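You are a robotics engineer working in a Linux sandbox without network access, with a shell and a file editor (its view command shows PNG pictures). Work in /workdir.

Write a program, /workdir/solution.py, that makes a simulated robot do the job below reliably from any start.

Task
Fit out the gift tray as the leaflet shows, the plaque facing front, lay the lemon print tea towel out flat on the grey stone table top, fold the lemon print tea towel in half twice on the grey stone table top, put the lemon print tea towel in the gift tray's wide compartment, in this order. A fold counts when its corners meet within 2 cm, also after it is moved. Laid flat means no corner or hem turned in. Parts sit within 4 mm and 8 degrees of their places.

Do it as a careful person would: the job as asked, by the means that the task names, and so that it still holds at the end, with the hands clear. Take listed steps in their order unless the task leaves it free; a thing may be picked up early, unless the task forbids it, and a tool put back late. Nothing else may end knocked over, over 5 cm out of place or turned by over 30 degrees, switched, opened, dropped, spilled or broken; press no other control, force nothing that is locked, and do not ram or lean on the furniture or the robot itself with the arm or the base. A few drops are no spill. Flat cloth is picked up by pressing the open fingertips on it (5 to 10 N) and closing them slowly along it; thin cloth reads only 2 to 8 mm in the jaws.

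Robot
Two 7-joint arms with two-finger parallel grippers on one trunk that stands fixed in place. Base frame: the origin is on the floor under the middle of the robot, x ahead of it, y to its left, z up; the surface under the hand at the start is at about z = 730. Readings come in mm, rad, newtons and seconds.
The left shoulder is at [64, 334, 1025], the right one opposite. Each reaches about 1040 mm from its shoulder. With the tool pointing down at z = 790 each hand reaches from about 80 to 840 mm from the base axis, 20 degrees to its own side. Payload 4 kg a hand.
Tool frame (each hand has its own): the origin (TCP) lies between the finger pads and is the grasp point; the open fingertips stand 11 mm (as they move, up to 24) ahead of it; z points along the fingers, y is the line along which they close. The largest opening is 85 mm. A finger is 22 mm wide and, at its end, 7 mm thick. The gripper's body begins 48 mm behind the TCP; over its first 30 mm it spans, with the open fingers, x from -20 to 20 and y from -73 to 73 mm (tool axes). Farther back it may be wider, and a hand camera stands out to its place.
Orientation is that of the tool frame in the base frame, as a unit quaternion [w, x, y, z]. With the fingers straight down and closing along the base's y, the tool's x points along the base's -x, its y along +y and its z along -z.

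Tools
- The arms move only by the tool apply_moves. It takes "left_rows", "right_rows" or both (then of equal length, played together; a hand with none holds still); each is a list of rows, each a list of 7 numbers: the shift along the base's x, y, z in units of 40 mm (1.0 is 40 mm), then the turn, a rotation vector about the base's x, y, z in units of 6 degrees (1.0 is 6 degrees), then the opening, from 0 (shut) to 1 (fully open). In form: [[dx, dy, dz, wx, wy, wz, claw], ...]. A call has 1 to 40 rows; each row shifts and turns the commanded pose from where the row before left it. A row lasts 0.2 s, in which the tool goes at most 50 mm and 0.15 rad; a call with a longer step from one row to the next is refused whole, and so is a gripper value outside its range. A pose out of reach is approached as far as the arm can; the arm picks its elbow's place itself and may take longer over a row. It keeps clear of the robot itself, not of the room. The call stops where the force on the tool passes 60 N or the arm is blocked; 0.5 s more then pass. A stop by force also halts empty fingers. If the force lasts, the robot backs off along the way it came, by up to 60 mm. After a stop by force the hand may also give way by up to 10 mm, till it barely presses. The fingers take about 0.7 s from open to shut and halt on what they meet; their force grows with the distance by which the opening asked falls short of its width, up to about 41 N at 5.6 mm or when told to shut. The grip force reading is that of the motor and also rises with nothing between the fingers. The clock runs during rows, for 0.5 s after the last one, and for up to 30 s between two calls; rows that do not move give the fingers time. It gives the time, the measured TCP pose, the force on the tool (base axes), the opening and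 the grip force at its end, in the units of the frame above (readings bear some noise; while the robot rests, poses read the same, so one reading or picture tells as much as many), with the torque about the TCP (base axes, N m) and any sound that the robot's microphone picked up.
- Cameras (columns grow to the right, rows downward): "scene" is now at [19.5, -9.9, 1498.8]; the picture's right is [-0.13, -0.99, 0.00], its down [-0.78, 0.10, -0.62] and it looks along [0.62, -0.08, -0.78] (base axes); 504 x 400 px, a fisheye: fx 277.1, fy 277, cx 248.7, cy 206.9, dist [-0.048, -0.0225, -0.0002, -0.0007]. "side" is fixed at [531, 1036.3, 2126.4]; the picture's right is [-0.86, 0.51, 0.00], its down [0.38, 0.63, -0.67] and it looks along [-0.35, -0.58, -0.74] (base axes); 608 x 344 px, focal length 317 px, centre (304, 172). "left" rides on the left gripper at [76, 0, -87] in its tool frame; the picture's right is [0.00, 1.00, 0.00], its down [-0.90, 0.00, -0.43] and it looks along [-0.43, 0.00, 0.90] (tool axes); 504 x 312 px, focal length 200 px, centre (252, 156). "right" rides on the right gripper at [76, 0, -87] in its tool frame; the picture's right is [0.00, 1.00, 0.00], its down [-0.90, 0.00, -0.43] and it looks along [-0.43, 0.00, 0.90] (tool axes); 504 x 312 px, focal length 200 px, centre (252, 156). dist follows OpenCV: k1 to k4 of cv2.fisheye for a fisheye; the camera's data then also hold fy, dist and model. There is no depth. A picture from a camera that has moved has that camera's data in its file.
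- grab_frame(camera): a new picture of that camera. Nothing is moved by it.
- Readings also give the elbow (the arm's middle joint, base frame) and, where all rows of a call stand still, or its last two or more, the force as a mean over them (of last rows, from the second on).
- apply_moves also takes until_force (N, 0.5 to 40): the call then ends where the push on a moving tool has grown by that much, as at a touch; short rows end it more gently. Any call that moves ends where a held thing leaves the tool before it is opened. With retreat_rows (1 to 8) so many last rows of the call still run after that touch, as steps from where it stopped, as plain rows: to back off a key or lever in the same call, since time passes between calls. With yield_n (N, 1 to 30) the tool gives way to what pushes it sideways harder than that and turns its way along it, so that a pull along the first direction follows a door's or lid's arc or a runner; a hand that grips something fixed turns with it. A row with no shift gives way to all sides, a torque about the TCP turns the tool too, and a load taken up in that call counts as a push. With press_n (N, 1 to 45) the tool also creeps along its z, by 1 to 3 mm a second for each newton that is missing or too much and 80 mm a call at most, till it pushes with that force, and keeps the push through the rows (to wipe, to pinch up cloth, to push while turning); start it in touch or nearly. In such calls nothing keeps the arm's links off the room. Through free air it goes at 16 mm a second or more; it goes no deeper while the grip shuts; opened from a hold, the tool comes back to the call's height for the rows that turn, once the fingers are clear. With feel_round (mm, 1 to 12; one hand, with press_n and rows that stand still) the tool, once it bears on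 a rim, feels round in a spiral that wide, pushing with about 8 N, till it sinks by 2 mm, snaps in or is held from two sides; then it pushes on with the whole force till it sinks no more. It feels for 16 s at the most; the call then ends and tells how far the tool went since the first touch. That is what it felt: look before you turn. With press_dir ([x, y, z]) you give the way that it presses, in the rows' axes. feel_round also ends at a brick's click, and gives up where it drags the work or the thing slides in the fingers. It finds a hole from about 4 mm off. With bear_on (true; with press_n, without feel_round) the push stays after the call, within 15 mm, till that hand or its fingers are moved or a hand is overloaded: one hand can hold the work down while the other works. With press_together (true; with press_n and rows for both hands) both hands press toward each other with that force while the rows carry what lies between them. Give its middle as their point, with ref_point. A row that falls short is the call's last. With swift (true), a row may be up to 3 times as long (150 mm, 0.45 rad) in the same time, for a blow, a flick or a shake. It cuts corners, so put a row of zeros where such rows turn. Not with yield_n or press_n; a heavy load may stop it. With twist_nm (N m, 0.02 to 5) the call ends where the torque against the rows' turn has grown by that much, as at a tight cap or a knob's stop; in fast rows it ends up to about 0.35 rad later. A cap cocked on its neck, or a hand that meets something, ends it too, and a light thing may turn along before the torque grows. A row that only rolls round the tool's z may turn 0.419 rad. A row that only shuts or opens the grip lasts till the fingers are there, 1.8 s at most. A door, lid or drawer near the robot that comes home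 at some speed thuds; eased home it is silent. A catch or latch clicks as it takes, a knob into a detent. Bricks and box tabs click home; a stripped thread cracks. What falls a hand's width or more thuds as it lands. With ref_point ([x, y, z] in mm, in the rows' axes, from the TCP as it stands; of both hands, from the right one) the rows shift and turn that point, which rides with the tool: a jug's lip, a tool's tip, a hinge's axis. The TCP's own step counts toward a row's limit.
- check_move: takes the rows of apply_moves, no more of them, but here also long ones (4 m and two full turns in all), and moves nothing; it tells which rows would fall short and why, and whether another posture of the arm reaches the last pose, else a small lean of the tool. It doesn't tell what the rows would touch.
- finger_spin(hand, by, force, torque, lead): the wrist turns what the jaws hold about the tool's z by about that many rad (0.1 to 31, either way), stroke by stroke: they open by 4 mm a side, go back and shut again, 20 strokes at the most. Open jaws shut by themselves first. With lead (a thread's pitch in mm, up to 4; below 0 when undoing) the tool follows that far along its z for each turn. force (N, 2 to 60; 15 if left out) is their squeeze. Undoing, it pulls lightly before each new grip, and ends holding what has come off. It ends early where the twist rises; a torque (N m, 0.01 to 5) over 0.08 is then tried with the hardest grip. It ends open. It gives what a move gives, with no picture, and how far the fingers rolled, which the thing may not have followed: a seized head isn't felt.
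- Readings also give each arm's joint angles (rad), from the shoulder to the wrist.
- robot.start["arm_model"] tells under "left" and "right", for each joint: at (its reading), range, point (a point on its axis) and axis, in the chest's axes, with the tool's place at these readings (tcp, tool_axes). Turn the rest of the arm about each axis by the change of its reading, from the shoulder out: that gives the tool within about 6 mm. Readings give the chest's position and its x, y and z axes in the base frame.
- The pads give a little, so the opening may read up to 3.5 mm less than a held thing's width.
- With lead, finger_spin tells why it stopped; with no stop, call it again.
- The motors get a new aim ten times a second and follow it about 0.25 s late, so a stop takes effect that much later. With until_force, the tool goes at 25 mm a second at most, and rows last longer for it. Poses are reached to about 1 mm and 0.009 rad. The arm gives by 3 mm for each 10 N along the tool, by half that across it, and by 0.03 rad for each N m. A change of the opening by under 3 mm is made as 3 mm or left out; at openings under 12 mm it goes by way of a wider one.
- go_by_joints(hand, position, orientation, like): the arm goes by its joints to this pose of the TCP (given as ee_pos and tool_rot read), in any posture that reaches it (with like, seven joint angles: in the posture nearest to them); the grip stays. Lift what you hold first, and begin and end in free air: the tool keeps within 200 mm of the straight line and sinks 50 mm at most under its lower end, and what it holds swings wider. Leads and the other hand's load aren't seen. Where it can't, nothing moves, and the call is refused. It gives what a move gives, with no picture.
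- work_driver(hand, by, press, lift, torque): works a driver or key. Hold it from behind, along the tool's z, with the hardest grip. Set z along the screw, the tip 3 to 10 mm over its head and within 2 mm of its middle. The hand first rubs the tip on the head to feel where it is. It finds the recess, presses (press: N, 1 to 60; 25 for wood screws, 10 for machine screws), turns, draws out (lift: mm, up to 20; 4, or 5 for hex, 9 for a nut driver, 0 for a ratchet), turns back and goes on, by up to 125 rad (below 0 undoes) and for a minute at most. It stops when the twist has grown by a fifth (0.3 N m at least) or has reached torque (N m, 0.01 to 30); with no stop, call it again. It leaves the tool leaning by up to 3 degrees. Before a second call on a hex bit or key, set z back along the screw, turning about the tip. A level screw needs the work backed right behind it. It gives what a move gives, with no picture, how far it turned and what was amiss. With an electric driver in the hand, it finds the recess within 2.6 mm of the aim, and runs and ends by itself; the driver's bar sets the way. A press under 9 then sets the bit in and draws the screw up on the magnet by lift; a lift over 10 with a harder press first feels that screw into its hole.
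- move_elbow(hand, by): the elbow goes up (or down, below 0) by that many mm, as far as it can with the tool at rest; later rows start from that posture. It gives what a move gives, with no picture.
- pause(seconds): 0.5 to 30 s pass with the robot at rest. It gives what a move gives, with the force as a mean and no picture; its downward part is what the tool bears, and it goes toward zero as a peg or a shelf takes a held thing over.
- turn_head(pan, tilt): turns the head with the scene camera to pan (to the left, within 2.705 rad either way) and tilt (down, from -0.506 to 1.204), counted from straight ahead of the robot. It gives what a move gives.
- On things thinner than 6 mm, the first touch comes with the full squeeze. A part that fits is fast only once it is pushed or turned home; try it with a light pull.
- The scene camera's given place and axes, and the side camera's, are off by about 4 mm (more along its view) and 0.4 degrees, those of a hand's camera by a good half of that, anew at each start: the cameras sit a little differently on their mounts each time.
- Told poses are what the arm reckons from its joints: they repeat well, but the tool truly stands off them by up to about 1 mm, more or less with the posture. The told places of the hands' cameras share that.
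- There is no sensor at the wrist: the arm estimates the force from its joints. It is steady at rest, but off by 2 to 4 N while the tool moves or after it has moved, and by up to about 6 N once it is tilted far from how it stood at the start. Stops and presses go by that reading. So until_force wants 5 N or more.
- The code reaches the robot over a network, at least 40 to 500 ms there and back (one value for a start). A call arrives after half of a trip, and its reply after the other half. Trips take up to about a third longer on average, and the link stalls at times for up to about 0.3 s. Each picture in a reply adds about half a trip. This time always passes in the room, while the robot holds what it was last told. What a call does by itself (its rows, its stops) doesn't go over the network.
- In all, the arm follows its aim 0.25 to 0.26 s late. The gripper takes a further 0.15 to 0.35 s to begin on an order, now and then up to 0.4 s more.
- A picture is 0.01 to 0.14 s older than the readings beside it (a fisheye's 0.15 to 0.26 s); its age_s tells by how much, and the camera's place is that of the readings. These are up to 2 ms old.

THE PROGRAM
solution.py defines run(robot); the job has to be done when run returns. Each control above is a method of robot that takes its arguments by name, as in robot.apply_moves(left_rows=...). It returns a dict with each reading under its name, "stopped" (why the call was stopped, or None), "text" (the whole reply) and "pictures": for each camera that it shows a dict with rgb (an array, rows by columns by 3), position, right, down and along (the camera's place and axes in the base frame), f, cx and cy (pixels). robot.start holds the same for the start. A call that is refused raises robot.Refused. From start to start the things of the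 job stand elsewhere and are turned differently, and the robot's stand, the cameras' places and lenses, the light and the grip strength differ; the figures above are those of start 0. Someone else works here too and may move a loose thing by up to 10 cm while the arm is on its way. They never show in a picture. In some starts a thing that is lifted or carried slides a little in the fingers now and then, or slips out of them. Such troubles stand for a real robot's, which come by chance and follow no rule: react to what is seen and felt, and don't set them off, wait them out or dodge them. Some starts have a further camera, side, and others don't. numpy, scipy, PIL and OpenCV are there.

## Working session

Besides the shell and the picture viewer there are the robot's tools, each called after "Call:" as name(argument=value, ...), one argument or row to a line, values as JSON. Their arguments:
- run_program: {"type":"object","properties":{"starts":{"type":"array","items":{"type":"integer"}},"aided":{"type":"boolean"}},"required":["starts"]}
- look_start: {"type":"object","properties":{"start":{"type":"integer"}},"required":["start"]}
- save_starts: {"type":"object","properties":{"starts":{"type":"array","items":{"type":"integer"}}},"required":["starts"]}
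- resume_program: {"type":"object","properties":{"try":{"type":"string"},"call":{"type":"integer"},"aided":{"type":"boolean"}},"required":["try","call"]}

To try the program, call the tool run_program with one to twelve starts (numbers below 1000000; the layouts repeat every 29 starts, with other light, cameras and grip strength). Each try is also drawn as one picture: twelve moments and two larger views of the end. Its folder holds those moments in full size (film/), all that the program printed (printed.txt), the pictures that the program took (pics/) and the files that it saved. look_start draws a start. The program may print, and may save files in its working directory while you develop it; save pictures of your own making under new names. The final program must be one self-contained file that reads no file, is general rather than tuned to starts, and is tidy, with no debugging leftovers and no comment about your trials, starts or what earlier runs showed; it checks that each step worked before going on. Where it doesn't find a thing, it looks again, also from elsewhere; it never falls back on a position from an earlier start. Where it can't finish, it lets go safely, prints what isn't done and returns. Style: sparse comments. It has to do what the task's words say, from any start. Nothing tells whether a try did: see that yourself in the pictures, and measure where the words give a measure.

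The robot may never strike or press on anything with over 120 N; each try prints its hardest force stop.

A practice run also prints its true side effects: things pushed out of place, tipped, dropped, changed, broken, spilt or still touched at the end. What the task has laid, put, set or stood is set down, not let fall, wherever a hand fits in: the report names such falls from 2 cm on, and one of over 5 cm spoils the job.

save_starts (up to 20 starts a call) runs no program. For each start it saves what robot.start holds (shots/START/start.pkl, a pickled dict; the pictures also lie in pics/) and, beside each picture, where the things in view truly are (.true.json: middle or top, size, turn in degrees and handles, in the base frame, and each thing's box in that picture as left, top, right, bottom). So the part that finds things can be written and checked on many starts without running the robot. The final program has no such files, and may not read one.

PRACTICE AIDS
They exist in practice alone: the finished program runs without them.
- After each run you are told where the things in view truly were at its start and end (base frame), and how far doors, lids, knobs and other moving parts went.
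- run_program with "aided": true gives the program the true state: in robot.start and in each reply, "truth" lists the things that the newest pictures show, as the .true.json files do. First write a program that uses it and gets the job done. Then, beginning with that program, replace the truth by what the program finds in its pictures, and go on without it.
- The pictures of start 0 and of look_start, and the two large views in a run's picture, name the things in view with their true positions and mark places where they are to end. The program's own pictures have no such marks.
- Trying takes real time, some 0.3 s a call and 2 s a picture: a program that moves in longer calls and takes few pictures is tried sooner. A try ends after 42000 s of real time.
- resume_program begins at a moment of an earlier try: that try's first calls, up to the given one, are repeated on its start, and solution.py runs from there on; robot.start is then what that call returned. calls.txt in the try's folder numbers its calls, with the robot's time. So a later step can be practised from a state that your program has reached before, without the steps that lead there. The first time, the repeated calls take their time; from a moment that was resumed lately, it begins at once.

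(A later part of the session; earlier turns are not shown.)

```bash
cd /workdir && cat src/u_towel.py
```

```text
PINCH = 53.0
SKEW = 26.0
DOWN = [0, 0, -1]
SIDE = {"left": 1, "right": -1}


def aside(tip, neighbour):
    """The lean that takes a hand away from the other one where they work close together."""
    line = at(neighbour - tip, 0)
    return np.cross(unit(line), UP) * np.radians(np.clip((180 - norm(line)) / 4, 0, 20))


def farthest(way):
    return lambda cloth: cloth.nook(cloth.outline @ way)


class Hold:
    """A way to pinch the towel at a tip: the inner finger stays, the outer one draws the tip toward it."""

    def __init__(self, nook, way, cost, pose, yaw, point, opening):
        self.nook, self.cost, self.pose, self.yaw, self.opening = nook, cost, pose, yaw, opening
        closing = direction(yaw + 90)
        self.slide = opening / 2 * np.clip(2 * closing @ nook.inward, -1, 1)
        self.grasp = point + self.slide * closing
        self.inset = (self.grasp - nook.tip) @ way
        self.quarter = -90 if closing @ nook.inward > 0 else 90


class Clother(Slider):
    """Pinches, carries and lays down cloth."""

    bed = None

    def choose_bed(self):
        """The strip of table where the spread towel has room, also to be drawn along, and both hands reach it best."""
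        a, b = np.meshgrid(np.arange(-260, 261, 10.0), np.linspace(-LONG / 2, LONG / 2, 13), indexing="ij")
        best = (-np.inf,)
        for v in np.arange(-100, 321, 10.0):
            place = self.table.inner([240, v, 0])
            room = self.room(place.out(np.stack([a, b, 0 * a + 2], -1)), ("tray", "board", "leaflet")).min(1)
            last = a[np.argmax((room < 8) | (a[:, 0] > 235)), 0]
            far = place.out([last, LONG / 2, 0]) - self.arm["left"].shoulder
            score = min(room[a[:, 0] < 170].min(), 50) + last / 7 - abs(place.origin[1]) / 20 - max(norm(far[:2]) - 740, 0) / 3
            best = max(best, (score, place.inner([last / 2 - 115, 0, 0]), last / 2 + 115), key=lambda o: o[0])
        self.bed, self.run_out = best[1:]

    def wait(self, h):
        """Holds a hand up beside the bed, over the table."""
        spot = self.bed.out([60, SIDE[h] * 340, 300])
        self.travel(h, *self.holding(h, spot, self.arm[h].azimuth(spot)), self.floor() + 200, JAW)

    def cloth_seen(self, h, target, distance, yaws, whole=True):
        """Looks at the towel from above; from further places too if the whole is wanted and some is not clear."""
        sheet = Sheet(self.table, (-40, -340), (620, 640), 1.5)
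        allowed = (self.room(sheet.points + 2 * UP) > 0) | (self.table.into(sheet.points)[..., 0] < 1)
        pics, cloth = [], None
        for attempt in range(4):
            pics.append(unburnt(self.look(h, target, distance, yaws)))
            try:
                cloth = Cloth(sheet, *sheet.draw(pics, 3), allowed)
            except Trouble:
                target = self.bed.out([0, 220 * (-1) ** attempt, 0])
                continue
            rim = near(cloth.mask, 4) & (cloth.depth < 6)
            hidden = rim & (~cloth.seen | (sheet.glare(cloth.colour) > 1.17) & (attempt == 0))
            if hidden.sum() < 25 or not whole:
                break
            target = self.bed.into(sheet.points[blobs(hidden)[0]].mean(0))
            target = self.bed.out(np.clip(target, [-110, -220, 0], [210, 160, 0]))
        if cloth is None:
            raise Trouble("the towel is not found")
        return cloth

    def view_bed(self, target=None, distance=440.0):
        p, R = self.aim["left"]
        if self.apart({"left": (at(p, max(p[2], self.floor() + 200)), R), "right": self.aim["right"]}) < 25:
            self.wait("right")
        self.wait("left")
        return self.cloth_seen("right", self.bed.origin if target is None else target, distance, self.bed.yaw + np.array([0, -15, 15]))

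    def holding(self, h, tip, yaw, lean=(0, 0, 0), level=False):
        """The pose with the fingertips at a point; level keeps both tips equally high."""
        R = joined(yaw, lean)
        p, R = self.arm[h].eased(tip, R, TIP, R[:, 1] if level else None, 50 if level else 76)
        if not level and tip[2] < self.floor() + 12:
            even = self.holding(h, tip, yaw, R[:, 1] * (R[:, 1] @ lean), True)
            if self.arm[h].strain(*even) < 0.8 and even[1][2, 0] > -0.5:
                return even
        low = p[2] + TIP * R[2, 2] - 11 * abs(R[2, 0]) - 7 * abs(R[2, 1]) - self.floor()
        return p + max(0, -low) * UP, R

    def tip(self, h):
        p, R = self.aim[h]
        return p + TIP * R[:, 2]

    def yaw(self, h):
        return split(self.aim[h][1])[0]

    def pinch_cost(self, h, tip, yaw, opening=PINCH, lean=(0, 0, 0)):
        p, R = self.holding(h, at(tip, self.floor()), yaw, lean, True)
        if R[2, 0] < -0.5:
            return np.inf, (p, R)
        return self.cost(h, p, R, opening, room=15) + 3 * (1 + R[2, 2]), (p, R)

    def pinch(self, poses, opening=PINCH, slides=None, force=8.0, step=0.0):
        """Pinches the cloth under these poses; gives the least thickness between the jaws.
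        With slides, one finger stays where it is; with a step, that one stands so much higher than the other."""
        tracks = {}
        for h, (p, R) in poses.items():
            self.travel(h, p + 28 * UP, R, self.floor() + 130 * (norm(self.pos(h) - p) > 70), opening)
        for h, (p, R) in poses.items():
            self.touch(h, p - 14 * UP)
            tip, slide, rows = at(p, self.aim[h][0][2]) + TIP * R[:, 2], slides[h] if slides else 0, []
            for t in np.linspace(0, 1, int(opening / 4.5) + 1):
                S = R @ turn([1, 0, 0], np.sign(slide) * min(np.degrees(step / ((1 - t) * opening + 7)), 10))
                rows.append((tip - min(1.15 * t, 1) * slide * unit(at(R[:, 1], 0)) - TIP * S[:, 2], S, (1 - t) * opening / JAW))
            tracks[h] = rows[:1] * 2 + rows + rows[-1:] * 2
        self.play(tracks, press_n=force, press_dir=DOWN)
        return min(self.width(h) for h in poses)

    def let_go(self, hands, opening=PINCH, slides=None, rise=90.0):
        """Opens at the table and lifts clear; with slides, it strokes the pinched ridges out as it opens."""
        even = [h for h in hands if slides and abs(self.aim[h][1][2, 1]) < 0.05]
        if even:
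            rows = {h: [(self.aim[h][0] + slid * slides[h] * self.aim[h][1][:, 1], self.aim[h][1], t * opening / JAW)
                        for t, slid in zip((0, 0, 0, 0.33, 0.67, 1, 1, 1), (0, 0, 0, 0, 0.2, 0.5, 0.8, 1))] for h in even}
            self.play(rows, press_n=4, press_dir=DOWN)
        if len(even) < len(hands):
            self.grip([h for h in hands if h not in even], opening, rows=2)
        self.move({h: [(self.aim[h][0] + z * UP, None) for z in (15, rise)] for h in hands}, step=25)

    def posed(self, ways):
        if len(ways) == 1:
            return {h: [self.holding(h, *stop) for stop in way] for h, way in ways.items()}
        return {h: [self.holding(h, tip, yaw, aside(tip, far)) for (tip, yaw), (far, _) in zip(ways[h], ways[other(h)])]
                for h in HANDS}

    def carry(self, ways, step=30.0, **options):
        """Moves fingertips that hold cloth through lists of (point, yaw)."""
        stopped = self.move(self.posed(ways), step=step, **options)
        if min(self.width(h) for h in ways) < 0.4:
            raise Slipped("the towel slips out of the fingers")
        if stopped and not options:
            raise Trouble("the arms do not get through with the towel: " + stopped)
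        return stopped

    def way_cost(self, ways):
        poses = self.posed(ways)
        cost = max(self.cost(h, p, R, 10, room=15) + 1 + R[2, 2] for h in ways for p, R in poses[h])
        if len(ways) > 1 and cost < np.inf:
            gap = min(self.apart(dict(zip(ways, pair))) for pair in zip(*poses.values()))
            cost += np.inf if gap < 25 else max(0, 1 - gap / 60)
        return cost

    def swing(self, h, p, yaw, q, wanted):
        """The turn from one yaw at p toward another at q that the wrist can make."""
        here, there = self.arm[h].azimuth(p), self.arm[h].azimuth(q)
        return np.clip(wrap(wanted - there), -140, 140) - wrap(yaw - here) + there - here

    def drape(self, start, end, hang):
        """(ahead, height) for fingertips that draw what hangs under them over the table till it lies."""
        drag = end - start - hang
        if drag < 0:
            return [(start + 5, hang + 22), (start + 55, hang - 22), (end, 60 - drag)]
        return [(start + 5, hang + 22), (start + 0.8 * drag + 8, hang - 22), (end - 0.5 * hang, 0.48 * hang),
                (end - 40, 32), (end - 12, 14), (end, 5)]

    def put_down(self):
        """Sets down on the bed whatever cloth a hand still holds."""
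        for h in HANDS:
            self.aim[h] = self.pose(h)
        holding = [h for h in HANDS if 0.4 < self.width(h) < 20]
        for h in HANDS:
            if h not in holding:
                self.wait(h)
        if holding:
            span = min(norm(self.tip("left") - self.tip("right")), 300) if len(holding) > 1 else 160
            spots = {h: self.bed.out([-30, SIDE[h] * span / 2, 30]) for h in holding}
            self.move(self.posed({h: [(at(spot, z), self.arm[h].azimuth(spot)) for z in (max(self.tip(h)[2], spot[2] + 150), spot[2])]
                                  for h, spot in spots.items()}), step=30)
            self.let_go(holding)


class Spreader(Clother):
    """Spreads the towel."""

    def holds(self, h, cloth, nook, way, opening=PINCH, margin=4.0):
        """The ways for a hand to pinch at a tip, the best first; the jaws close between this hem's way and the diagonal."""
        inward, found = np.sign(np.cross(way, nook.inward)[2]), []
        for off in (0, -13, 13, -26, 26, 45, 64, -45, -64, 90):
            closing = heading(way) + inward * (SKEW + off)
            point = cloth.room_for(nook, direction(closing), opening, margin)
            for yaw in (closing + 90, closing - 90) if point is not None else ():
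                cost, pose = self.pinch_cost(h, point, yaw, opening)
                hold = Hold(nook, way, cost + abs(off) / 30 + norm(point - nook.tip) / 40, pose, yaw, point, opening)
                first = wrap(yaw - self.arm[h].azimuth(point))
                hold.cost += (first / 140) ** 4 + 1.5 * (hold.quarter * SIDE[h] < 0)
                found.append(hold)
        return sorted((hold for hold in found if hold.cost < np.inf), key=lambda hold: hold.cost)

    def take(self, h, hold):
        """Pinches; where the jaws hold too little it lets go again. Tells whether they hold."""
        if self.pinch({h: hold.pose}, hold.opening, {h: hold.slide}) >= 1.5:
            return True
        self.let_go([h], hold.opening)
        return False

    def take_seen(self, h, target, choose, distance=320.0, yaws=None):
        """Looks, chooses a tip and pinches it, while the other hand may hold the towel."""
        misses = 0
        for attempt in range(4):
            self.solids["arm"] = [spheres(*self.arm[other(h)].balls(*self.pose(other(h)), 10))]
            try:
                cloth = self.cloth_seen(h, target, distance, yaws, whole=False)
                nook = choose(cloth) if attempt == 0 else cloth.nook_near(nook)
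                if nook is None:
                    return None
                hem = max((nook.onward, nook.back), key=lambda way: way @ (self.tip(other(h)) - nook.tip))
                holds = self.holds(h, cloth, nook, hem, PINCH + 7 * misses, 4 + 3 * misses)
            finally:
                del self.solids["arm"]
            if cloth.sheet.sample(ndimage.binary_erosion(cloth.seen, iterations=8), nook.tip) > 0.5:
                if not holds:
                    break
                if self.take(h, holds[0]):
                    return holds[0]
                misses += 1
            target, distance, yaws = nook.tip + 30 * nook.inward, 320.0, None
        raise Trouble("no hold on a corner of the towel")

    def first_hold(self, cloth):
        """A corner if one shows, else a point of the outline far from the middle of the heap."""
        far = np.linalg.norm(cloth.outline - cloth.middle, axis=1)
        nooks = cloth.tips + [cloth.nook_at(k) for k in np.flatnonzero(abs(cloth.bend) < 25)[::12]]
        worths = [far[nook.index] / 60 + 2 * cloth.hemmed[nook.index] + 4 * nook.true for nook in nooks]
        found = [(hold.cost - worths[k], hold) for k in np.argsort(worths)[::-1][:6] for way in (nooks[k].onward, nooks[k].back)
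                 for hold in self.holds("right", cloth, nooks[k], way)[:1]]
        if not found:
            raise Trouble("no hold on the towel")
        return min(found, key=lambda o: o[0])[1]

    def trail(self, hold, height):
        """Hangs the towel from the right hand and draws it to the right; gives the way to its lowest point."""
        a, b = self.bed.out([-60, 195, 0]), self.bed.out([50, -205, 0])
        p, yaw = self.tip("right"), hold.yaw
        swing = self.swing("right", p, yaw, b, heading(a - b) + hold.quarter)
        way = [(p, 260, 0), *[(a, 570, 0.5)] * 5, (a, 520, 0.5), (a + 0.3 * (b - a), 450, 0.6), (b, height, 1)]
        self.carry({"right": [(at(q, self.floor() + z), yaw + t * swing) for q, z, t in way]}, 36)
        return unit(a - b)

    def abreast(self, sense, span, path, holds):
        """The ways of both hands along a path over the bed, away from the robot (sense 1) or toward it."""
        ways = {}
        for h, hold in holds.items():
            points = [self.bed.out([sense * ahead, SIDE[h] * span / 2, height]) for ahead, height in path]
            wanted = self.bed.yaw - SIDE[h] * (90 + sense * SKEW) + hold.quarter
            middle = self.arm[h].azimuth(self.bed.out([0, SIDE[h] * span / 2, 0]))
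            turned = [middle + wrap(wanted - middle) - self.arm[h].azimuth(p) for p in points]
            ways[h] = [(p, self.arm[h].azimuth(p) + np.clip(t, -135, 135)) for p, t in zip(points, turned)]
        return ways

    def rising(self, starts, tops):
        """The ways from the pinches up to the hang; the hands never come farther apart than at either end."""
        ways = {}
        for h in HANDS:
            (p, yaw), (q, wanted) = starts[h], tops[h][0]
            swing = self.swing(h, p, yaw, q, wanted)
            ways[h] = [(at(p + t * (q - p), p[2] + rise * (q[2] - p[2])), yaw + t * swing)
                       for t, rise in ((0, 0.15), (0.3, 0.5), (0.65, 0.75), (0.92, 0.87), (0.98, 0.94), (1, 1))]
        return ways

    def lay(self, holds, length, hang, sense, end):
        """Lifts the towel by both holds, draws it taut between them and lays it down."""
        whole = length - sum(hold.inset for hold in holds.values())
        span, top = min(norm(at(self.tip("left") - self.tip("right"), 0)), whole), [(10 - self.run_out, hang + 50)]
        self.carry(self.rising({h: (self.tip(h), self.yaw(h)) for h in HANDS}, self.abreast(sense, span, top, holds)))
        if self.carry(self.abreast(sense, whole + 4, top * 3, holds), 10, until_force=7):
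            span = norm(self.tip("left") - self.tip("right")) - 5
        else:
            span = whole + 2
        self.carry(self.abreast(sense, span, self.drape(top[0][0], end, hang), holds))

    def open_up(self, cloth):
        """From a heap. The lowest point of the hanging towel is a corner, and hung from that, the opposite one is.
        Laid down by those two, the towel shows the others."""
        hold = self.first_hold(cloth)
        if not self.take("right", hold):
            return
        if not hold.nook.true:
            way = self.trail(hold, 170)
            self.carry({"right": [(at(self.tip("right"), self.floor() + 45), self.yaw("right"))]})
            self.let_go(["right"], 60)
            hold = self.take_seen("right", self.bed.out([-10, 30, 0]), farthest(way))
        way = self.trail(hold, 220)
        holds = {"left": self.take_seen("left", self.bed.out([-35, 90, 0]), farthest(way)), "right": hold}
        for hold in holds.values():
            hold.inset = (hold.grasp - hold.nook.tip) @ hold.nook.inward
        self.lay(holds, np.hypot(LONG, SHORT), 255, -1, self.run_out - 50)
        self.let_go(["right"], 60)
        holds["left"].inset *= 0.8
        holds["right"] = self.take_seen("right", self.bed.origin, self.next_corner, 440, self.bed.yaw + np.array([0, 15, 30, 60]))
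        if holds["right"]:
            self.shake_out(holds, 1)
        else:
            self.let_go(["left"], PINCH, {"left": holds["left"].slide})

    def next_corner(self, cloth):
        """The corner from which a long hem runs to the left hand with nothing lying over it, if there is one."""
        for corner in cloth.corners:
            end, held = cloth.hem(corner, 1)[-1], self.tip("left")
            if norm(corner.tip - held) > SHORT - 15 and norm(end - held) < 175 and unit(end - corner.tip) @ unit(held - end) > 0.6:
                return corner
        return None

    def shake_out(self, holds, sense):
        self.lay(holds, LONG, SHORT - 25, sense, max(self.run_out - 70 - 12 * sense, SHORT / 2 - 35))
        self.let_go(HANDS, PINCH, {h: hold.slide for h, hold in holds.items()})

    def plans(self, cloth):
        """The ways to hang the towel from a long hem and lay it down anew, the best first."""
        found = []
        for side in cloth.sides():
            line = unit(side.last.tip - side.first.tip) @ self.bed.R[:, 1]
            if abs(line) < 0.6 or side.length < SHORT + 40:
                continue
            sense = int(np.sign(line))
            ends = [(side.last, side.last.back), (side.first, side.first.onward)][::sense]
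            options = [self.holds(h, cloth, *end) for h, end in zip(HANDS, ends)]
            if all(options):
                holds = {h: option[0] for h, option in zip(HANDS, options)}
                cost = sum(hold.cost for hold in holds.values()) / 4 - 6 * side.corners - min(side.length, LONG) / 30
                cost += sum(max(cloth.blunt(nook), 3) for nook, _ in ends if nook.true) / 3
                if self.apart({h: holds[h].pose for h in HANDS}) > 30:
                    found.append((cost, holds, sense))
        return sorted(found, key=lambda plan: plan[0])

    def lay_anew(self, holds, sense):
        if not self.take("right", holds["right"]):
            return
        if not self.take("left", holds["left"]):
            nook = holds["left"].nook
            holds["left"] = self.take_seen("left", nook.tip + 50 * nook.inward, lambda cloth: cloth.nook_near(nook))
        self.shake_out(holds, sense)

    def spread(self, tries=12):
        for attempt in range(tries):
            cloth = self.view_bed()
            if cloth.lies_flat():
                return cloth
            try:
                plans = self.plans(cloth)
                if plans:
                    self.lay_anew(*plans[0][1:])
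                else:
                    self.open_up(cloth)
            except Trouble:
                self.put_down()
        raise Trouble("the towel does not come to lie flat")
```

```bash
cd /workdir && cat src/v_fold.py x6h.py x5.py exp_head.py exp_towel.py build.py
```

```text
TWO_LAYERS = 3.6


class Folder(Spreader):
    """Folds the spread towel: lifted along its middle line, the halves hang evenly and are laid down together."""

    def moving(self, tips, yaws, swing, lay, path):
        """The ways of both hands from their pinches up, round by the swing, and along a path (ahead, height) in a frame."""
        line, middle = tips["left"] - tips["right"], (tips["left"] + tips["right"]) / 2
        top = lay.out([path[0][0], 0, path[0][1]])
        stops = [(at(middle, middle[2] + rise * (top[2] - middle[2])), 0) for rise in (0.05, 0.95, 1)]
        count = int(max(norm(top - stops[-1][0]) / 16, abs(swing) / 4, 3))
        stops += [(at(middle + t * (top - middle), top[2]), t * swing) for t in np.sin(np.linspace(0, np.pi / 2, count)) ** 2]
        stops += [(lay.out([ahead, 0, height]), swing) for ahead, height in path[:1] * 8 + path]
        return {h: [(centre + SIDE[h] * turn(UP, turned) @ line / 2, yaws[h] + turned) for centre, turned in stops] for h in HANDS}

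    def best_move(self, pairs, lays, opening):
        """The easiest of these pairs of tips and lays (frame, path), as the tips, the hands' yaws and their ways."""
        best = (np.inf,)
        for tips in (dict(zip(HANDS, pair)) for pair in pairs):
            ridge = heading(tips["left"] - tips["right"])
            for sides in ((180, 180), (0, 0), (0, 180), (180, 0)):
                yaws = dict(zip(HANDS, ridge + np.array(sides)))
                costs, poses = zip(*(self.pinch_cost(h, tips[h], yaws[h], opening) for h in HANDS))
                for rank, (lay, path) in enumerate(lays if self.apart(dict(zip(HANDS, poses))) > 20 else []):
                    swing = wrap(lay.yaw + 90 - ridge)
                    ways = self.moving(tips, yaws, swing if len(pairs) == 1 else wrap(2 * swing) / 2, lay, path)
                    twist = max(abs(wrap(yaw - self.arm[h].azimuth(p))) for h in HANDS for p, yaw in ways[h])
                    cost = sum(costs) + rank / 20 + (twist / 140) ** 8
                    if cost < best[0]:
                        cost += self.way_cost({h: way[:1] + way[::-3] for h, way in ways.items()})
                        best = min(best, (cost, tips, yaws, ways), key=lambda option: option[0])
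        if best[0] == np.inf:
            raise Trouble("the hands do not reach the towel together")
        return best[1:]

    def pinch_both(self, tips, yaws, tries, least, outward=(0, 0, 0)):
        """Pinches with both hands, and anew with one that holds too few layers; tries are (opening, step)."""
        hands, slides = HANDS[::-1], {}
        for opening, step in tries:
            poses = {h: self.pinch_cost(h, tips[h] + np.multiply(outward, opening / 2), yaws[h], opening)[1] for h in hands}
            slides.update({h: opening / 2 * np.sign(R[:, 1] @ outward) for h, (_, R) in poses.items()})
            self.pinch(poses, opening, slides, step=step)
            hands = [h for h in hands if self.width(h) < least]
            if not hands:
                return True
            self.let_go(hands, opening, slides, 28)
        for h in set(HANDS) - set(hands):
            self.let_go([h], PINCH, slides)
        return False

    def fold(self, cloth, ends, places, half, inset, openings, least):
        """Folds along the line between two points of the outline and lays the halves down at one of these places."""
        inward, hang, start = unit(ends[1] - ends[0]), half - PINCH / 2, -half / 2 - 80
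        pair = [cloth.rim(end, way) + inset * way for end, way in zip(ends, (inward, -inward))]
        path = [(start, hang + 55)] + self.drape(start, hang - half / 2, hang)
        tips, yaws, ways = self.best_move([pair, pair[::-1]], [(place, path) for place in places], openings[0])
        if not self.pinch_both(tips, yaws, [(opening, 0) for opening in openings], least):
            return False
        self.carry(ways, 24)
        self.let_go(HANDS, 26)
        return True

    def fold_place(self):
        """Where the folded towel is to lie: in front of the robot as far as the table allows."""
        return self.table.inner([240, np.clip(self.table.into([480, 60, 0])[1], 100, 450), 0])

    def first_fold(self, cloth):
        a, b, c, d = cloth.quad()
        ahead = self.table.into([480, 0, 0])[1]
        places = [self.table.inner([240, np.clip(ahead + shift, 60, 425 + yaw / 3), 0], yaw) for shift in (0, 50, -50) for yaw in (-90, 90)]
        return self.fold(cloth, ((a + d) / 2, (b + c) / 2), places, LONG / 2, 17, (50, 58, 66), 1.5)

    def second_fold(self, cloth, openings=(74, 46, 85, 60)):
        a, b, c, d = cloth.quad()
        return self.fold(cloth, ((a + b) / 2, (c + d) / 2), [self.fold_place()], SHORT / 2, 22, openings, TWO_LAYERS)

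    def serving_place(self):
        """Where the tray stands next to the folded towel, its compartment turned as the towel lies."""
        v = self.table.into(self.fold_place().origin)[1] - 310
        return self.table.inner([240, v, 0], 0) if abs(wrap(self.tray.yaw - self.table.yaw)) < 60 else self.table.inner([215, v, 0], 188)

    def move_pack(self, cloth, places, path, depth=60.0, tries=((66, 4.5), (55, 0), (70, 4.5))):
        """Pinches the pack at both ends of its last fold and drapes it."""
        a, b, c, d = cloth.quad()
        inward, along = unit(a + d - b - c), unit(c - b)
        pair = [cloth.rim(end, inward) + depth * inward for end in (c - 22 * along, b + 22 * along)]
        tips, yaws, ways = self.best_move([pair], [(place, path(SHORT / 2 - min(depth, PINCH))) for place in places], PINCH)
        if not self.pinch_both(tips, yaws, tries, TWO_LAYERS, -inward):
            return False
        slides = {h: -min(depth, PINCH) / 2 * np.sign(self.aim[h][1][:, 1] @ inward) for h in HANDS}
        self.carry(ways, 24)
        self.let_go(HANDS, min(depth, PINCH), slides)
        return True

    def put_in_tray(self, cloth, **how):
        places = [self.tray.inner([-46, 0, TRAY_FLOOR], yaw) for yaw in (0, 180)]
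        path = lambda hang: [(-125, hang + 85), (-118, hang + 38), (-96, hang + 16)] + self.drape(-90, hang - SHORT / 4, hang)[1:]
        return self.move_pack(cloth, places, path, **how)
def probe(g,h,tip,yaw,opening,force,rows,pitch=0,stops=(0.5,1)):
    R=tool(yaw,pitch); p=at(tip,g.floor())+11*abs(R[2,0])*UP-TIP*R[:,2]
    g.travel(h,p+28*UP,R,g.floor()+130*(norm(g.pos(h)-p)>70),opening); g.touch(h,p-14*UP); out=[]; t0=0
    g.play({h:[(at(p,g.aim[h][0][2]),R,opening/JAW)]*4},press_n=force,press_dir=DOWN); g.frame(h); out.append((len(LOG),g.width(h),L(g.force(h)[2])))
    for t1 in stops:
        g.play({h:[(*g.aim[h],(1-t)*opening/JAW) for t in list(np.linspace(t0,t1,int(rows*(t1-t0))+1)[1:])+[t1]*2]},press_n=force,press_dir=DOWN); t0=t1
        g.frame(h); out.append((len(LOG),g.width(h),L(g.force(h)[2]),g.now[h+'_grasp_force']))
    P('probe',h,opening,force,rows,pitch,out); say(g,'')
def setup(robot):
    g=resumed(robot); sheet=Sheet(g.table,(-40,-340),(620,640),1.5)
    cloth=Cloth(sheet,*sheet.draw([unburnt(g.frame('right'))],3),g.room(sheet.points+2*UP)>0); a,b,c,d=cloth.quad()
    ends=((c+d)/2,(a+b)/2); inward=unit(ends[1]-ends[0]); rims=[cloth.rim(e,w) for e,w in zip(ends,(inward,-inward))]
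    rims=[r+45*g.table.R[:,0] for r in rims]; say(g,'start'); P(L(g.table.into(rims),0)); return g,cloth,rims,inward
def snaps(g,m=''):
    for h in HANDS: g.frame(h)
    say(g,m)
def both(g,tips,yaws,opening,force,rows,wait=4,half=True):
    po={h:(at(tips[h],g.floor()+TIP),tool(yaws[h])) for h in HANDS[::-1]}
    for h,(p,R) in po.items(): g.travel(h,p+14*UP,R,g.floor()+130*(norm(g.pos(h)-p)>70),opening)
    for h,(p,R) in po.items(): g.touch(h,p-14*UP)
    ts=[0]*wait+list(np.linspace(0,1,rows+1)[1:])+[1]*2; k=wait+rows//2
    for part in (ts[:k],ts[k:]) if half else (ts,):
        g.play({h:[(at(p,g.aim[h][0][2]),R,(1-t)*opening/JAW) for t in part] for h,(p,R) in po.items()},press_n=force,press_dir=DOWN); snaps(g,'pinch')
def drawn(g,tips,yaws,lead,opening,force,speed,rows=12):
    po={h:(at(tips[h],g.floor()+TIP),tool(yaws[h])) for h in HANDS[::-1]}; ramp=list(np.linspace(1,0,rows+1)[1:]); rear=other(lead)
    for h,(p,R) in po.items(): g.travel(h,p+8*UP,R,g.floor()+130*(norm(g.pos(h)-p)>70),opening)
    row=lambda h,d,o:(at(po[h][0],g.aim[h][0][2])+d*unit(tips[lead]-tips[rear]),po[h][1],o*opening/JAW)
    g.touch(lead,po[lead][0]-14*UP)
    g.play({lead:[row(lead,0.02*k,o) for k,o in enumerate([1]*2+ramp+[0]*3)]},press_n=force,press_dir=DOWN); say(g,'lead')
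    g.touch(rear,po[rear][0]-14*UP)
    g.play({h:[row(h,speed*(k+1),o*(h==rear)) for k,o in enumerate([1]*2+ramp+[0]*3)] for h in HANDS},press_n=force,press_dir=DOWN); snaps(g,'pinch')
    P([(L(g.force(h)),g.now[h+'_grasp_force']) for h in HANDS],tw(g)['top_z'])
    return {h:tips[h]+speed*(rows+5)*unit(tips[lead]-tips[rear]) for h in HANDS}
def report(g,m):
    snaps(g,m); P('   ',gaps(g),tw(g)['top_z'],L(g.table.into(tw(g)['corners']),0),[L(g.force(h)[2]) for h in HANDS])
def lay_rolled(g,tips,yaws,place,roll,end,hang=140):
    path=[(-160,hang+45),(-155,hang+22),(-88,hang-22),(-10,67),(25,36),(48,end+5),(62,end)]; rolls=np.array([0,0,0.3,0.7,1,1,1])*roll
    ways=g.moving(tips,yaws,0,place,path); rolls=[0]*(len(ways['left'])-7)+list(rolls)
    g.move({h:[g.holding(h,p,y,np.radians(r)*place.R[:,1]) for (p,y),r in zip(ways[h],rolls)] for h in HANDS},step=24); report(g,'laid')
    up={h:g.aim[h][1][:,1]*np.sign(g.aim[h][1][2,1]) for h in HANDS}
    g.play({h:[(g.aim[h][0]+t*8*up[h],g.aim[h][1],26/JAW) for t in (0,0.01,0.6,1)] for h in HANDS})
    g.move({h:[(g.aim[h][0]-40*g.aim[h][1][:,2],None)] for h in HANDS},step=15); report(g,'up')
def fold2(robot):
    g,cloth,rims,inward=setup(robot); tips={'left':rims[0]+20*inward,'right':rims[1]-22*inward}; yaws={'left':heading(-inward),'right':heading(inward)}
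    return g,drawn(g,tips,yaws,'left',56,6,8,13),yaws
def regrip(g,yaws,place,z=7.5,back=25,opening=44):
    U=place.R[:,0]; q=place.into(tw(g)['corners']); q=q[np.argsort(q[:,0])[2:]]; tips={}
    for h in HANDS:
        t=place.into(g.tip(h)); tips[h]=place.out([q[np.argmin(abs(q[:,1]-t[1])),0]-back,t[1],0])
    pose=lambda h,o,dz=0:(tips[h]+o/2*U+(z+tip_ahead(o)-1.5+dz)*UP,tool(yaws[h]))
    g.move({h:[(*pose(h,opening,35),opening/JAW),pose(h,opening)] for h in HANDS},step=15)
    os=list(np.linspace(opening,0,10)[1:])
    g.play({h:[(*pose(h,max(a,5)),b/JAW) for a,b in zip([opening]+os+[0],os+[0,0])] for h in HANDS}); report(g,'regrip')
    return tips
class X(Dev):
    snap=False
    def carry(s,ways,*a,**k):
        if not s.snap: return super().carry(ways,*a,**k)
        w=next(iter(ways.values())); n=max(i for i in range(1,len(w)) if norm(w[i][0]-w[i-1][0])<.01)
        s.gaze(np.mean([x[n][0] for x in ways.values()],0)-100*UP)
        super().carry({h:x[:n-2] for h,x in ways.items()},*a,**k); s.frame('scene'); say(s,'HANG')
        r=super().carry({h:x[n:] for h,x in ways.items()},*a,**k); s.frame('scene'); s.frame('right'); say(s,'LAID'); return r
    def pinch(s,poses,*a,**k):
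        r=super().pinch(poses,*a,**k)
        if s.snap>1:
            for h in poses: s.frame(h)
            P('   SNAP',a[0],k,len(LOG))
        return r
@guarded
def run(robot):
    g=X(robot); v=int(abs(robot.start['left_ee_pos'][0])*10+abs(robot.start['right_ee_pos'][1])*10)
    try: g.fit_out()
    except Trouble as e: P('TRAY FAILED',e); g.clear_hands()
    P('DONE t',g.now['time'],'real %.0f'%(time.time()-T0)); P('TOWEL'); home=g.board
    g.shift_board(g.table.inner([625,g.table.into(home.origin)[1],0],-90)); g.choose_bed(); t0=g.now['time']
    while True:
        cloth=g.view_bed()
        if cloth.lies_flat() or time.time()-T0>3400: break
        try:
            plans=g.plans(cloth)
            if plans: g.lay_anew(*plans[0][1:])
            elif time.time()-T0>2900: break
            else: P('  open'); g.open_up(cloth)
        except Trouble: g.put_down()
    P('SPREAD',cloth.lies_flat(),round(g.now['time']-t0))
    tray=g.tray
    if cloth.area<0.85*LONG*SHORT:
        g.shift_tray(g.serving_place()); g.shift_tray(tray); return
    g.snap=1
    g.first_fold(cloth); cloth=g.view_bed(g.fold_place().origin,380); P('FOLD1',cloth.box()[1].round(),gaps(g))
    g.snap=2
    g.second_fold(cloth,[(74,46,85,60),(46,74,85,60)][v%2]); cloth=g.view_bed(g.fold_place().origin,300); P('FOLD2',cloth.box()[1].round(),gaps(g))
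    A,G,B=dict(tries=((66,4.5),(66,4.5),(55,0))),dict(tries=((55,0),(55,0),(66,4.5))),dict(depth=32.,tries=((38,4.5),(27,0)))
    order=[(A,G),(G,A),(B,A)][v//2%3]; path=lambda hang:[(-160,hang+55)]+g.drape(-160,hang-80,hang)
    if time.time()-T0<4000:
        try: r=g.move_pack(cloth,[g.fold_place()],path,**order[0])
        except Trouble: g.put_down(); r=None
        cloth=g.view_bed(g.fold_place().origin,300); P('RELAY',r,cloth.box()[1].round(),gaps(g))
    else: order=order[::-1]
    g.shift_tray(g.serving_place()); cloth=g.view_bed(g.fold_place().origin,300)
    r=g.put_in_tray(cloth,**order[1]); g.wait('left')
    g.look('right',g.tray.out([-46,0,0]),300); say(g,'END'); P('TRAY',r,gaps(g))
    g.shift_tray(tray); g.shift_board(home); say(g,'HOME')
import time,pickle
LOG=[]; TRUTH={}
_call=Rig.call
OUT=open('out.txt','w')
def P(*a): print(*a,file=OUT,flush=True)
def call(self,name,**a):
    t=time.time(); r=_call(self,name,**a)
    for o in r.get('truth') or []: TRUTH[o['name']]=o
    LOG.append((name,a,{k:v for k,v in r.items() if k!='pictures'},time.time()-t))
    if name=='grab_frame': pickle.dump(LOG,open('log.pkl','wb'))
    odd=[l[:130] for l in r['text'].split('\n') if 'short' in l or ('stopped' in l and 'as was asked' not in l)]
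    if odd and name!='check_move': P('  !',len(LOG),odd)
    return r
Rig.call=call
def thing(g,n):
    for o in g.robot.start.get('truth') or []: TRUTH.setdefault(o['name'],o)
    for t in TRUTH.values():
        if n in t['name']: return t
NAMES={'divider':'tray divider','plaque':'gift plaque','candle':'citrus candle','green cup':'green gift cup','yellow cup':'yellow gift cup','blue cup':'blue gift cup'}
def err(a,b): return np.r_[b.into(a.origin)[:2],wrap(a.yaw-b.yaw)].round(1).tolist() if a is not None else None
def plc(o): return Place(at(o['centre'],730),o['yaw'])
def true_place(g,part):
    o=thing(g,NAMES[part.name]); return Place(o['centre'],o['yaw']-(90 if part is PLAQUE else 0),o['tilt'] if o['tilt']>10 else 0)
def L(v,n=1): return np.round(v,n).tolist()
T0=time.time()
def guarded(f):
    def run(robot):
        try: f(robot)
        except Exception:
            import traceback; P(traceback.format_exc()[-450:])
        pickle.dump(LOG,open('log.pkl','wb'))
    return run
def tw(g): return thing(g,'towel')
def cor(g): return np.array(tw(g)['own_corners'])
T0=time.time()
def say(g,m):
    P('%s c=%d t=%.0f r=%.0f'%(m,len(LOG),g.now['time'],time.time()-T0),(g.table.into(cor(g))).round().astype(int).tolist(),tw(g)['lies_open'],g.width('left'),g.width('right'))
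def show_cloth(c,extra=()):
    im=np.clip(c.colour*150,0,255).astype(np.uint8)[...,::-1].copy(); im[~c.seen]//=3
    ix=lambda p:tuple(int(v) for v in np.round(c.sheet.index(p)[::-1]))
    for p,h in zip(c.outline,c.hemmed):
        if not h: cv2.circle(im,ix(p),1,(255,0,255),-1)
    for n in c.tips: cv2.circle(im,ix(n.tip),7,(0,0,255) if n.true else (255,255,255),2)
    for p in extra: cv2.drawMarker(im,ix(np.array(p)),(0,0,0),cv2.MARKER_TILTED_CROSS,9,1)
    return im
def calls():
    return len(LOG)
class Dev(TrayDev,Folder):
    n=0; im=None
    def frame(s,c):
        r=super().frame(c); f=lambda p:(p.origin.tolist(),p.yaw)
        if s.bed: LOG[-1][2]['state']=dict(table=f(s.table),tray=f(s.tray),board=f(s.board),leaflet=f(s.leaflet),bed=f(s.bed),run_out=float(s.run_out),mount=s.mount.tolist(),grey={k:v.tolist() for k,v in s.grey.items()})
        return r
    def save(s):
        k=int(np.clip(s.last.sheet.index(s.last.middle)[1]-204,0,s.im.shape[1]-407)); cv2.imwrite('cloth_%02d.png'%s.n,s.im[:400,k:k+407][::-1,::-1])
    def cloth_seen(s,*a,**k):
        c=super().cloth_seen(*a,**k); s.n+=1; s.last=c; s.im=show_cloth(c,cor(s)); s.save()
        q=c.corners; say(s,'S%d%s a=%.2f n=%d'%(s.n,a[0][0],c.area/LONG/SHORT,len(q))+(' %s %s hem=%.2f'%([round(norm(a.tip-b.tip)) for a,b in zip(q,q[1:]+q[:1])],[round(c.blunt(k)) for k in q],c.hemmed.mean()) if len(q)==4 else ''))
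        return c
    def pinch(s,poses,*a,**k):
        for h,pose in poses.items() if s.im is not None else ():
            tip=pose[0]+TIP*pose[1][:,2]; ix=lambda p:tuple(int(v) for v in np.round(s.last.sheet.index(p)[::-1]))
            o=(a[0] if a else PINCH)/2+3
            for e in (o,-o): cv2.line(s.im,ix(tip+e*pose[1][:,1]-11*unit(at(pose[1][:,0],0))),ix(tip+e*pose[1][:,1]+11*unit(at(pose[1][:,0],0))),(255,0,0) if h=='left' else (0,0,0),3)
            s.save()
        w=super().pinch(poses,*a,**k); P('   pinch',*['%s %s/%.0f'%(h,s.width(h),s.now[h+'_grasp_force']) for h in poses]); return w
    def slide(s,name,a,b,*k):
        n=len(LOG); tr=lambda:plc(thing(s,'wooden gift' if name=='tray' else 'cup board')); e0=err(a,tr()); r=super().slide(name,a,b,*k)
        P('   slid',name,'seen',e0,round(norm(a.origin-b.origin)),round(wrap(b.yaw-a.yaw)),'F',max(round(norm(e[2].get(h+'_contact_force',0))) for e in LOG[n:] for h in HANDS),'MISS'*(r is a)); return r
    def carry(s,ways,*a,**k):
        r=None
        try: r=super().carry(ways,*a,**k); return r
        except Trouble as e: P('   carry failed',e); raise
        finally: P('   carried',[s.width(h) for h in ways],'span %.0f'%norm(s.tip('left')-s.tip('right')) if len(ways)>1 else '','taut' if r else '')
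    def shake_out(s,holds,sense):
        P('   shake',{1:'away',-1:'toward'}[sense],[int(holds[h].nook.true) for h in HANDS]); super().shake_out(holds,sense)
    def put_down(s):
        import traceback; P('   put_down',traceback.format_exc().split('\n')[-2][11:]); super().put_down()
def gaps(g):
    c=cor(g); return sorted(round(norm(c[i]-c[j])) for i in range(4) for j in range(i))
class Again:
    def __init__(s,robot):
        s.r=robot; s.start=dict(robot.start); s.start.update(robot.pause(seconds=0.5)); now=dict(s.start); s.start.update(STATE['start']); s.now=now
        s.start['pictures']={'scene':{'position':np.array([20,0,1499.])}}; s.start['truth']=robot.start.get('truth')
    def __getattr__(s,k): return getattr(s.r,k)
def resumed(robot,cls=Dev):
    r=Again(robot); g=cls(r); g.now.update(r.now); S=STATE
    g.set_table(Place(*S['table'])); g.set_tray(Place(*S['tray'])); g.set_board(Place(*S['board'])); g.leaflet=Place(*S['leaflet'])
    g.solids["leaflet"]=[easel(g.leaflet,(-215,-104,-50),(215,96,270),26)]; g.mount=np.array(S['mount'],float); g.grey={k:np.array(v) for k,v in S['grey'].items()}
    if 'bed' in S:
        g.bed,g.run_out=Place(*S['bed']),S['run_out']
        for p in PARTS: g.note(p,g.seat(p))
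    else: g.choose_bed()
    return g
"""build.py EXP [RUN CALL]: solution.py from src + dev wrappers; embeds the state of RUN at CALL for a resume"""
import sys,glob,pickle,base64
txt=''.join(open(f).read() for f in sorted(glob.glob('src/[a-y]_*.py')))
state=None
if len(sys.argv)>2:
    from t8 import *
    run,call=sys.argv[2],int(sys.argv[3]); s=int(run.split('start')[1].split('_')[0]); Lg=pickle.load(open(f'runs/{run}/log.pkl','rb'))[:call]
    state=next((e[2]['state'] for e in Lg[::-1] if 'state' in e[2]),None)
    if state is None:
        g=world(s%29); f=lambda p:(p.origin.tolist(),p.yaw); _,F=replay(run,Seer); o=[o for o in F if o[0]=='right'][-4]; prep(g,o)
        state=dict(table=f(g.table),tray=f(g.tray),board=f(g.board),leaflet=f(plc(LF[s%29])),mount=[0]*6,grey={'right':g.grey['right'].tolist()})
    st=start(s%29); state['start']={k:st[k] for k in ('arm_model','chest position','left_joint angles','right_joint angles')}; state['s']=s
txt+='\nSTATE=%r\n'%(state,)
open('solution.py','w').write(txt+''.join(open(f).read() for f in ('exp_head.py','exp_tray.py','exp_towel.py',sys.argv[1])))
```

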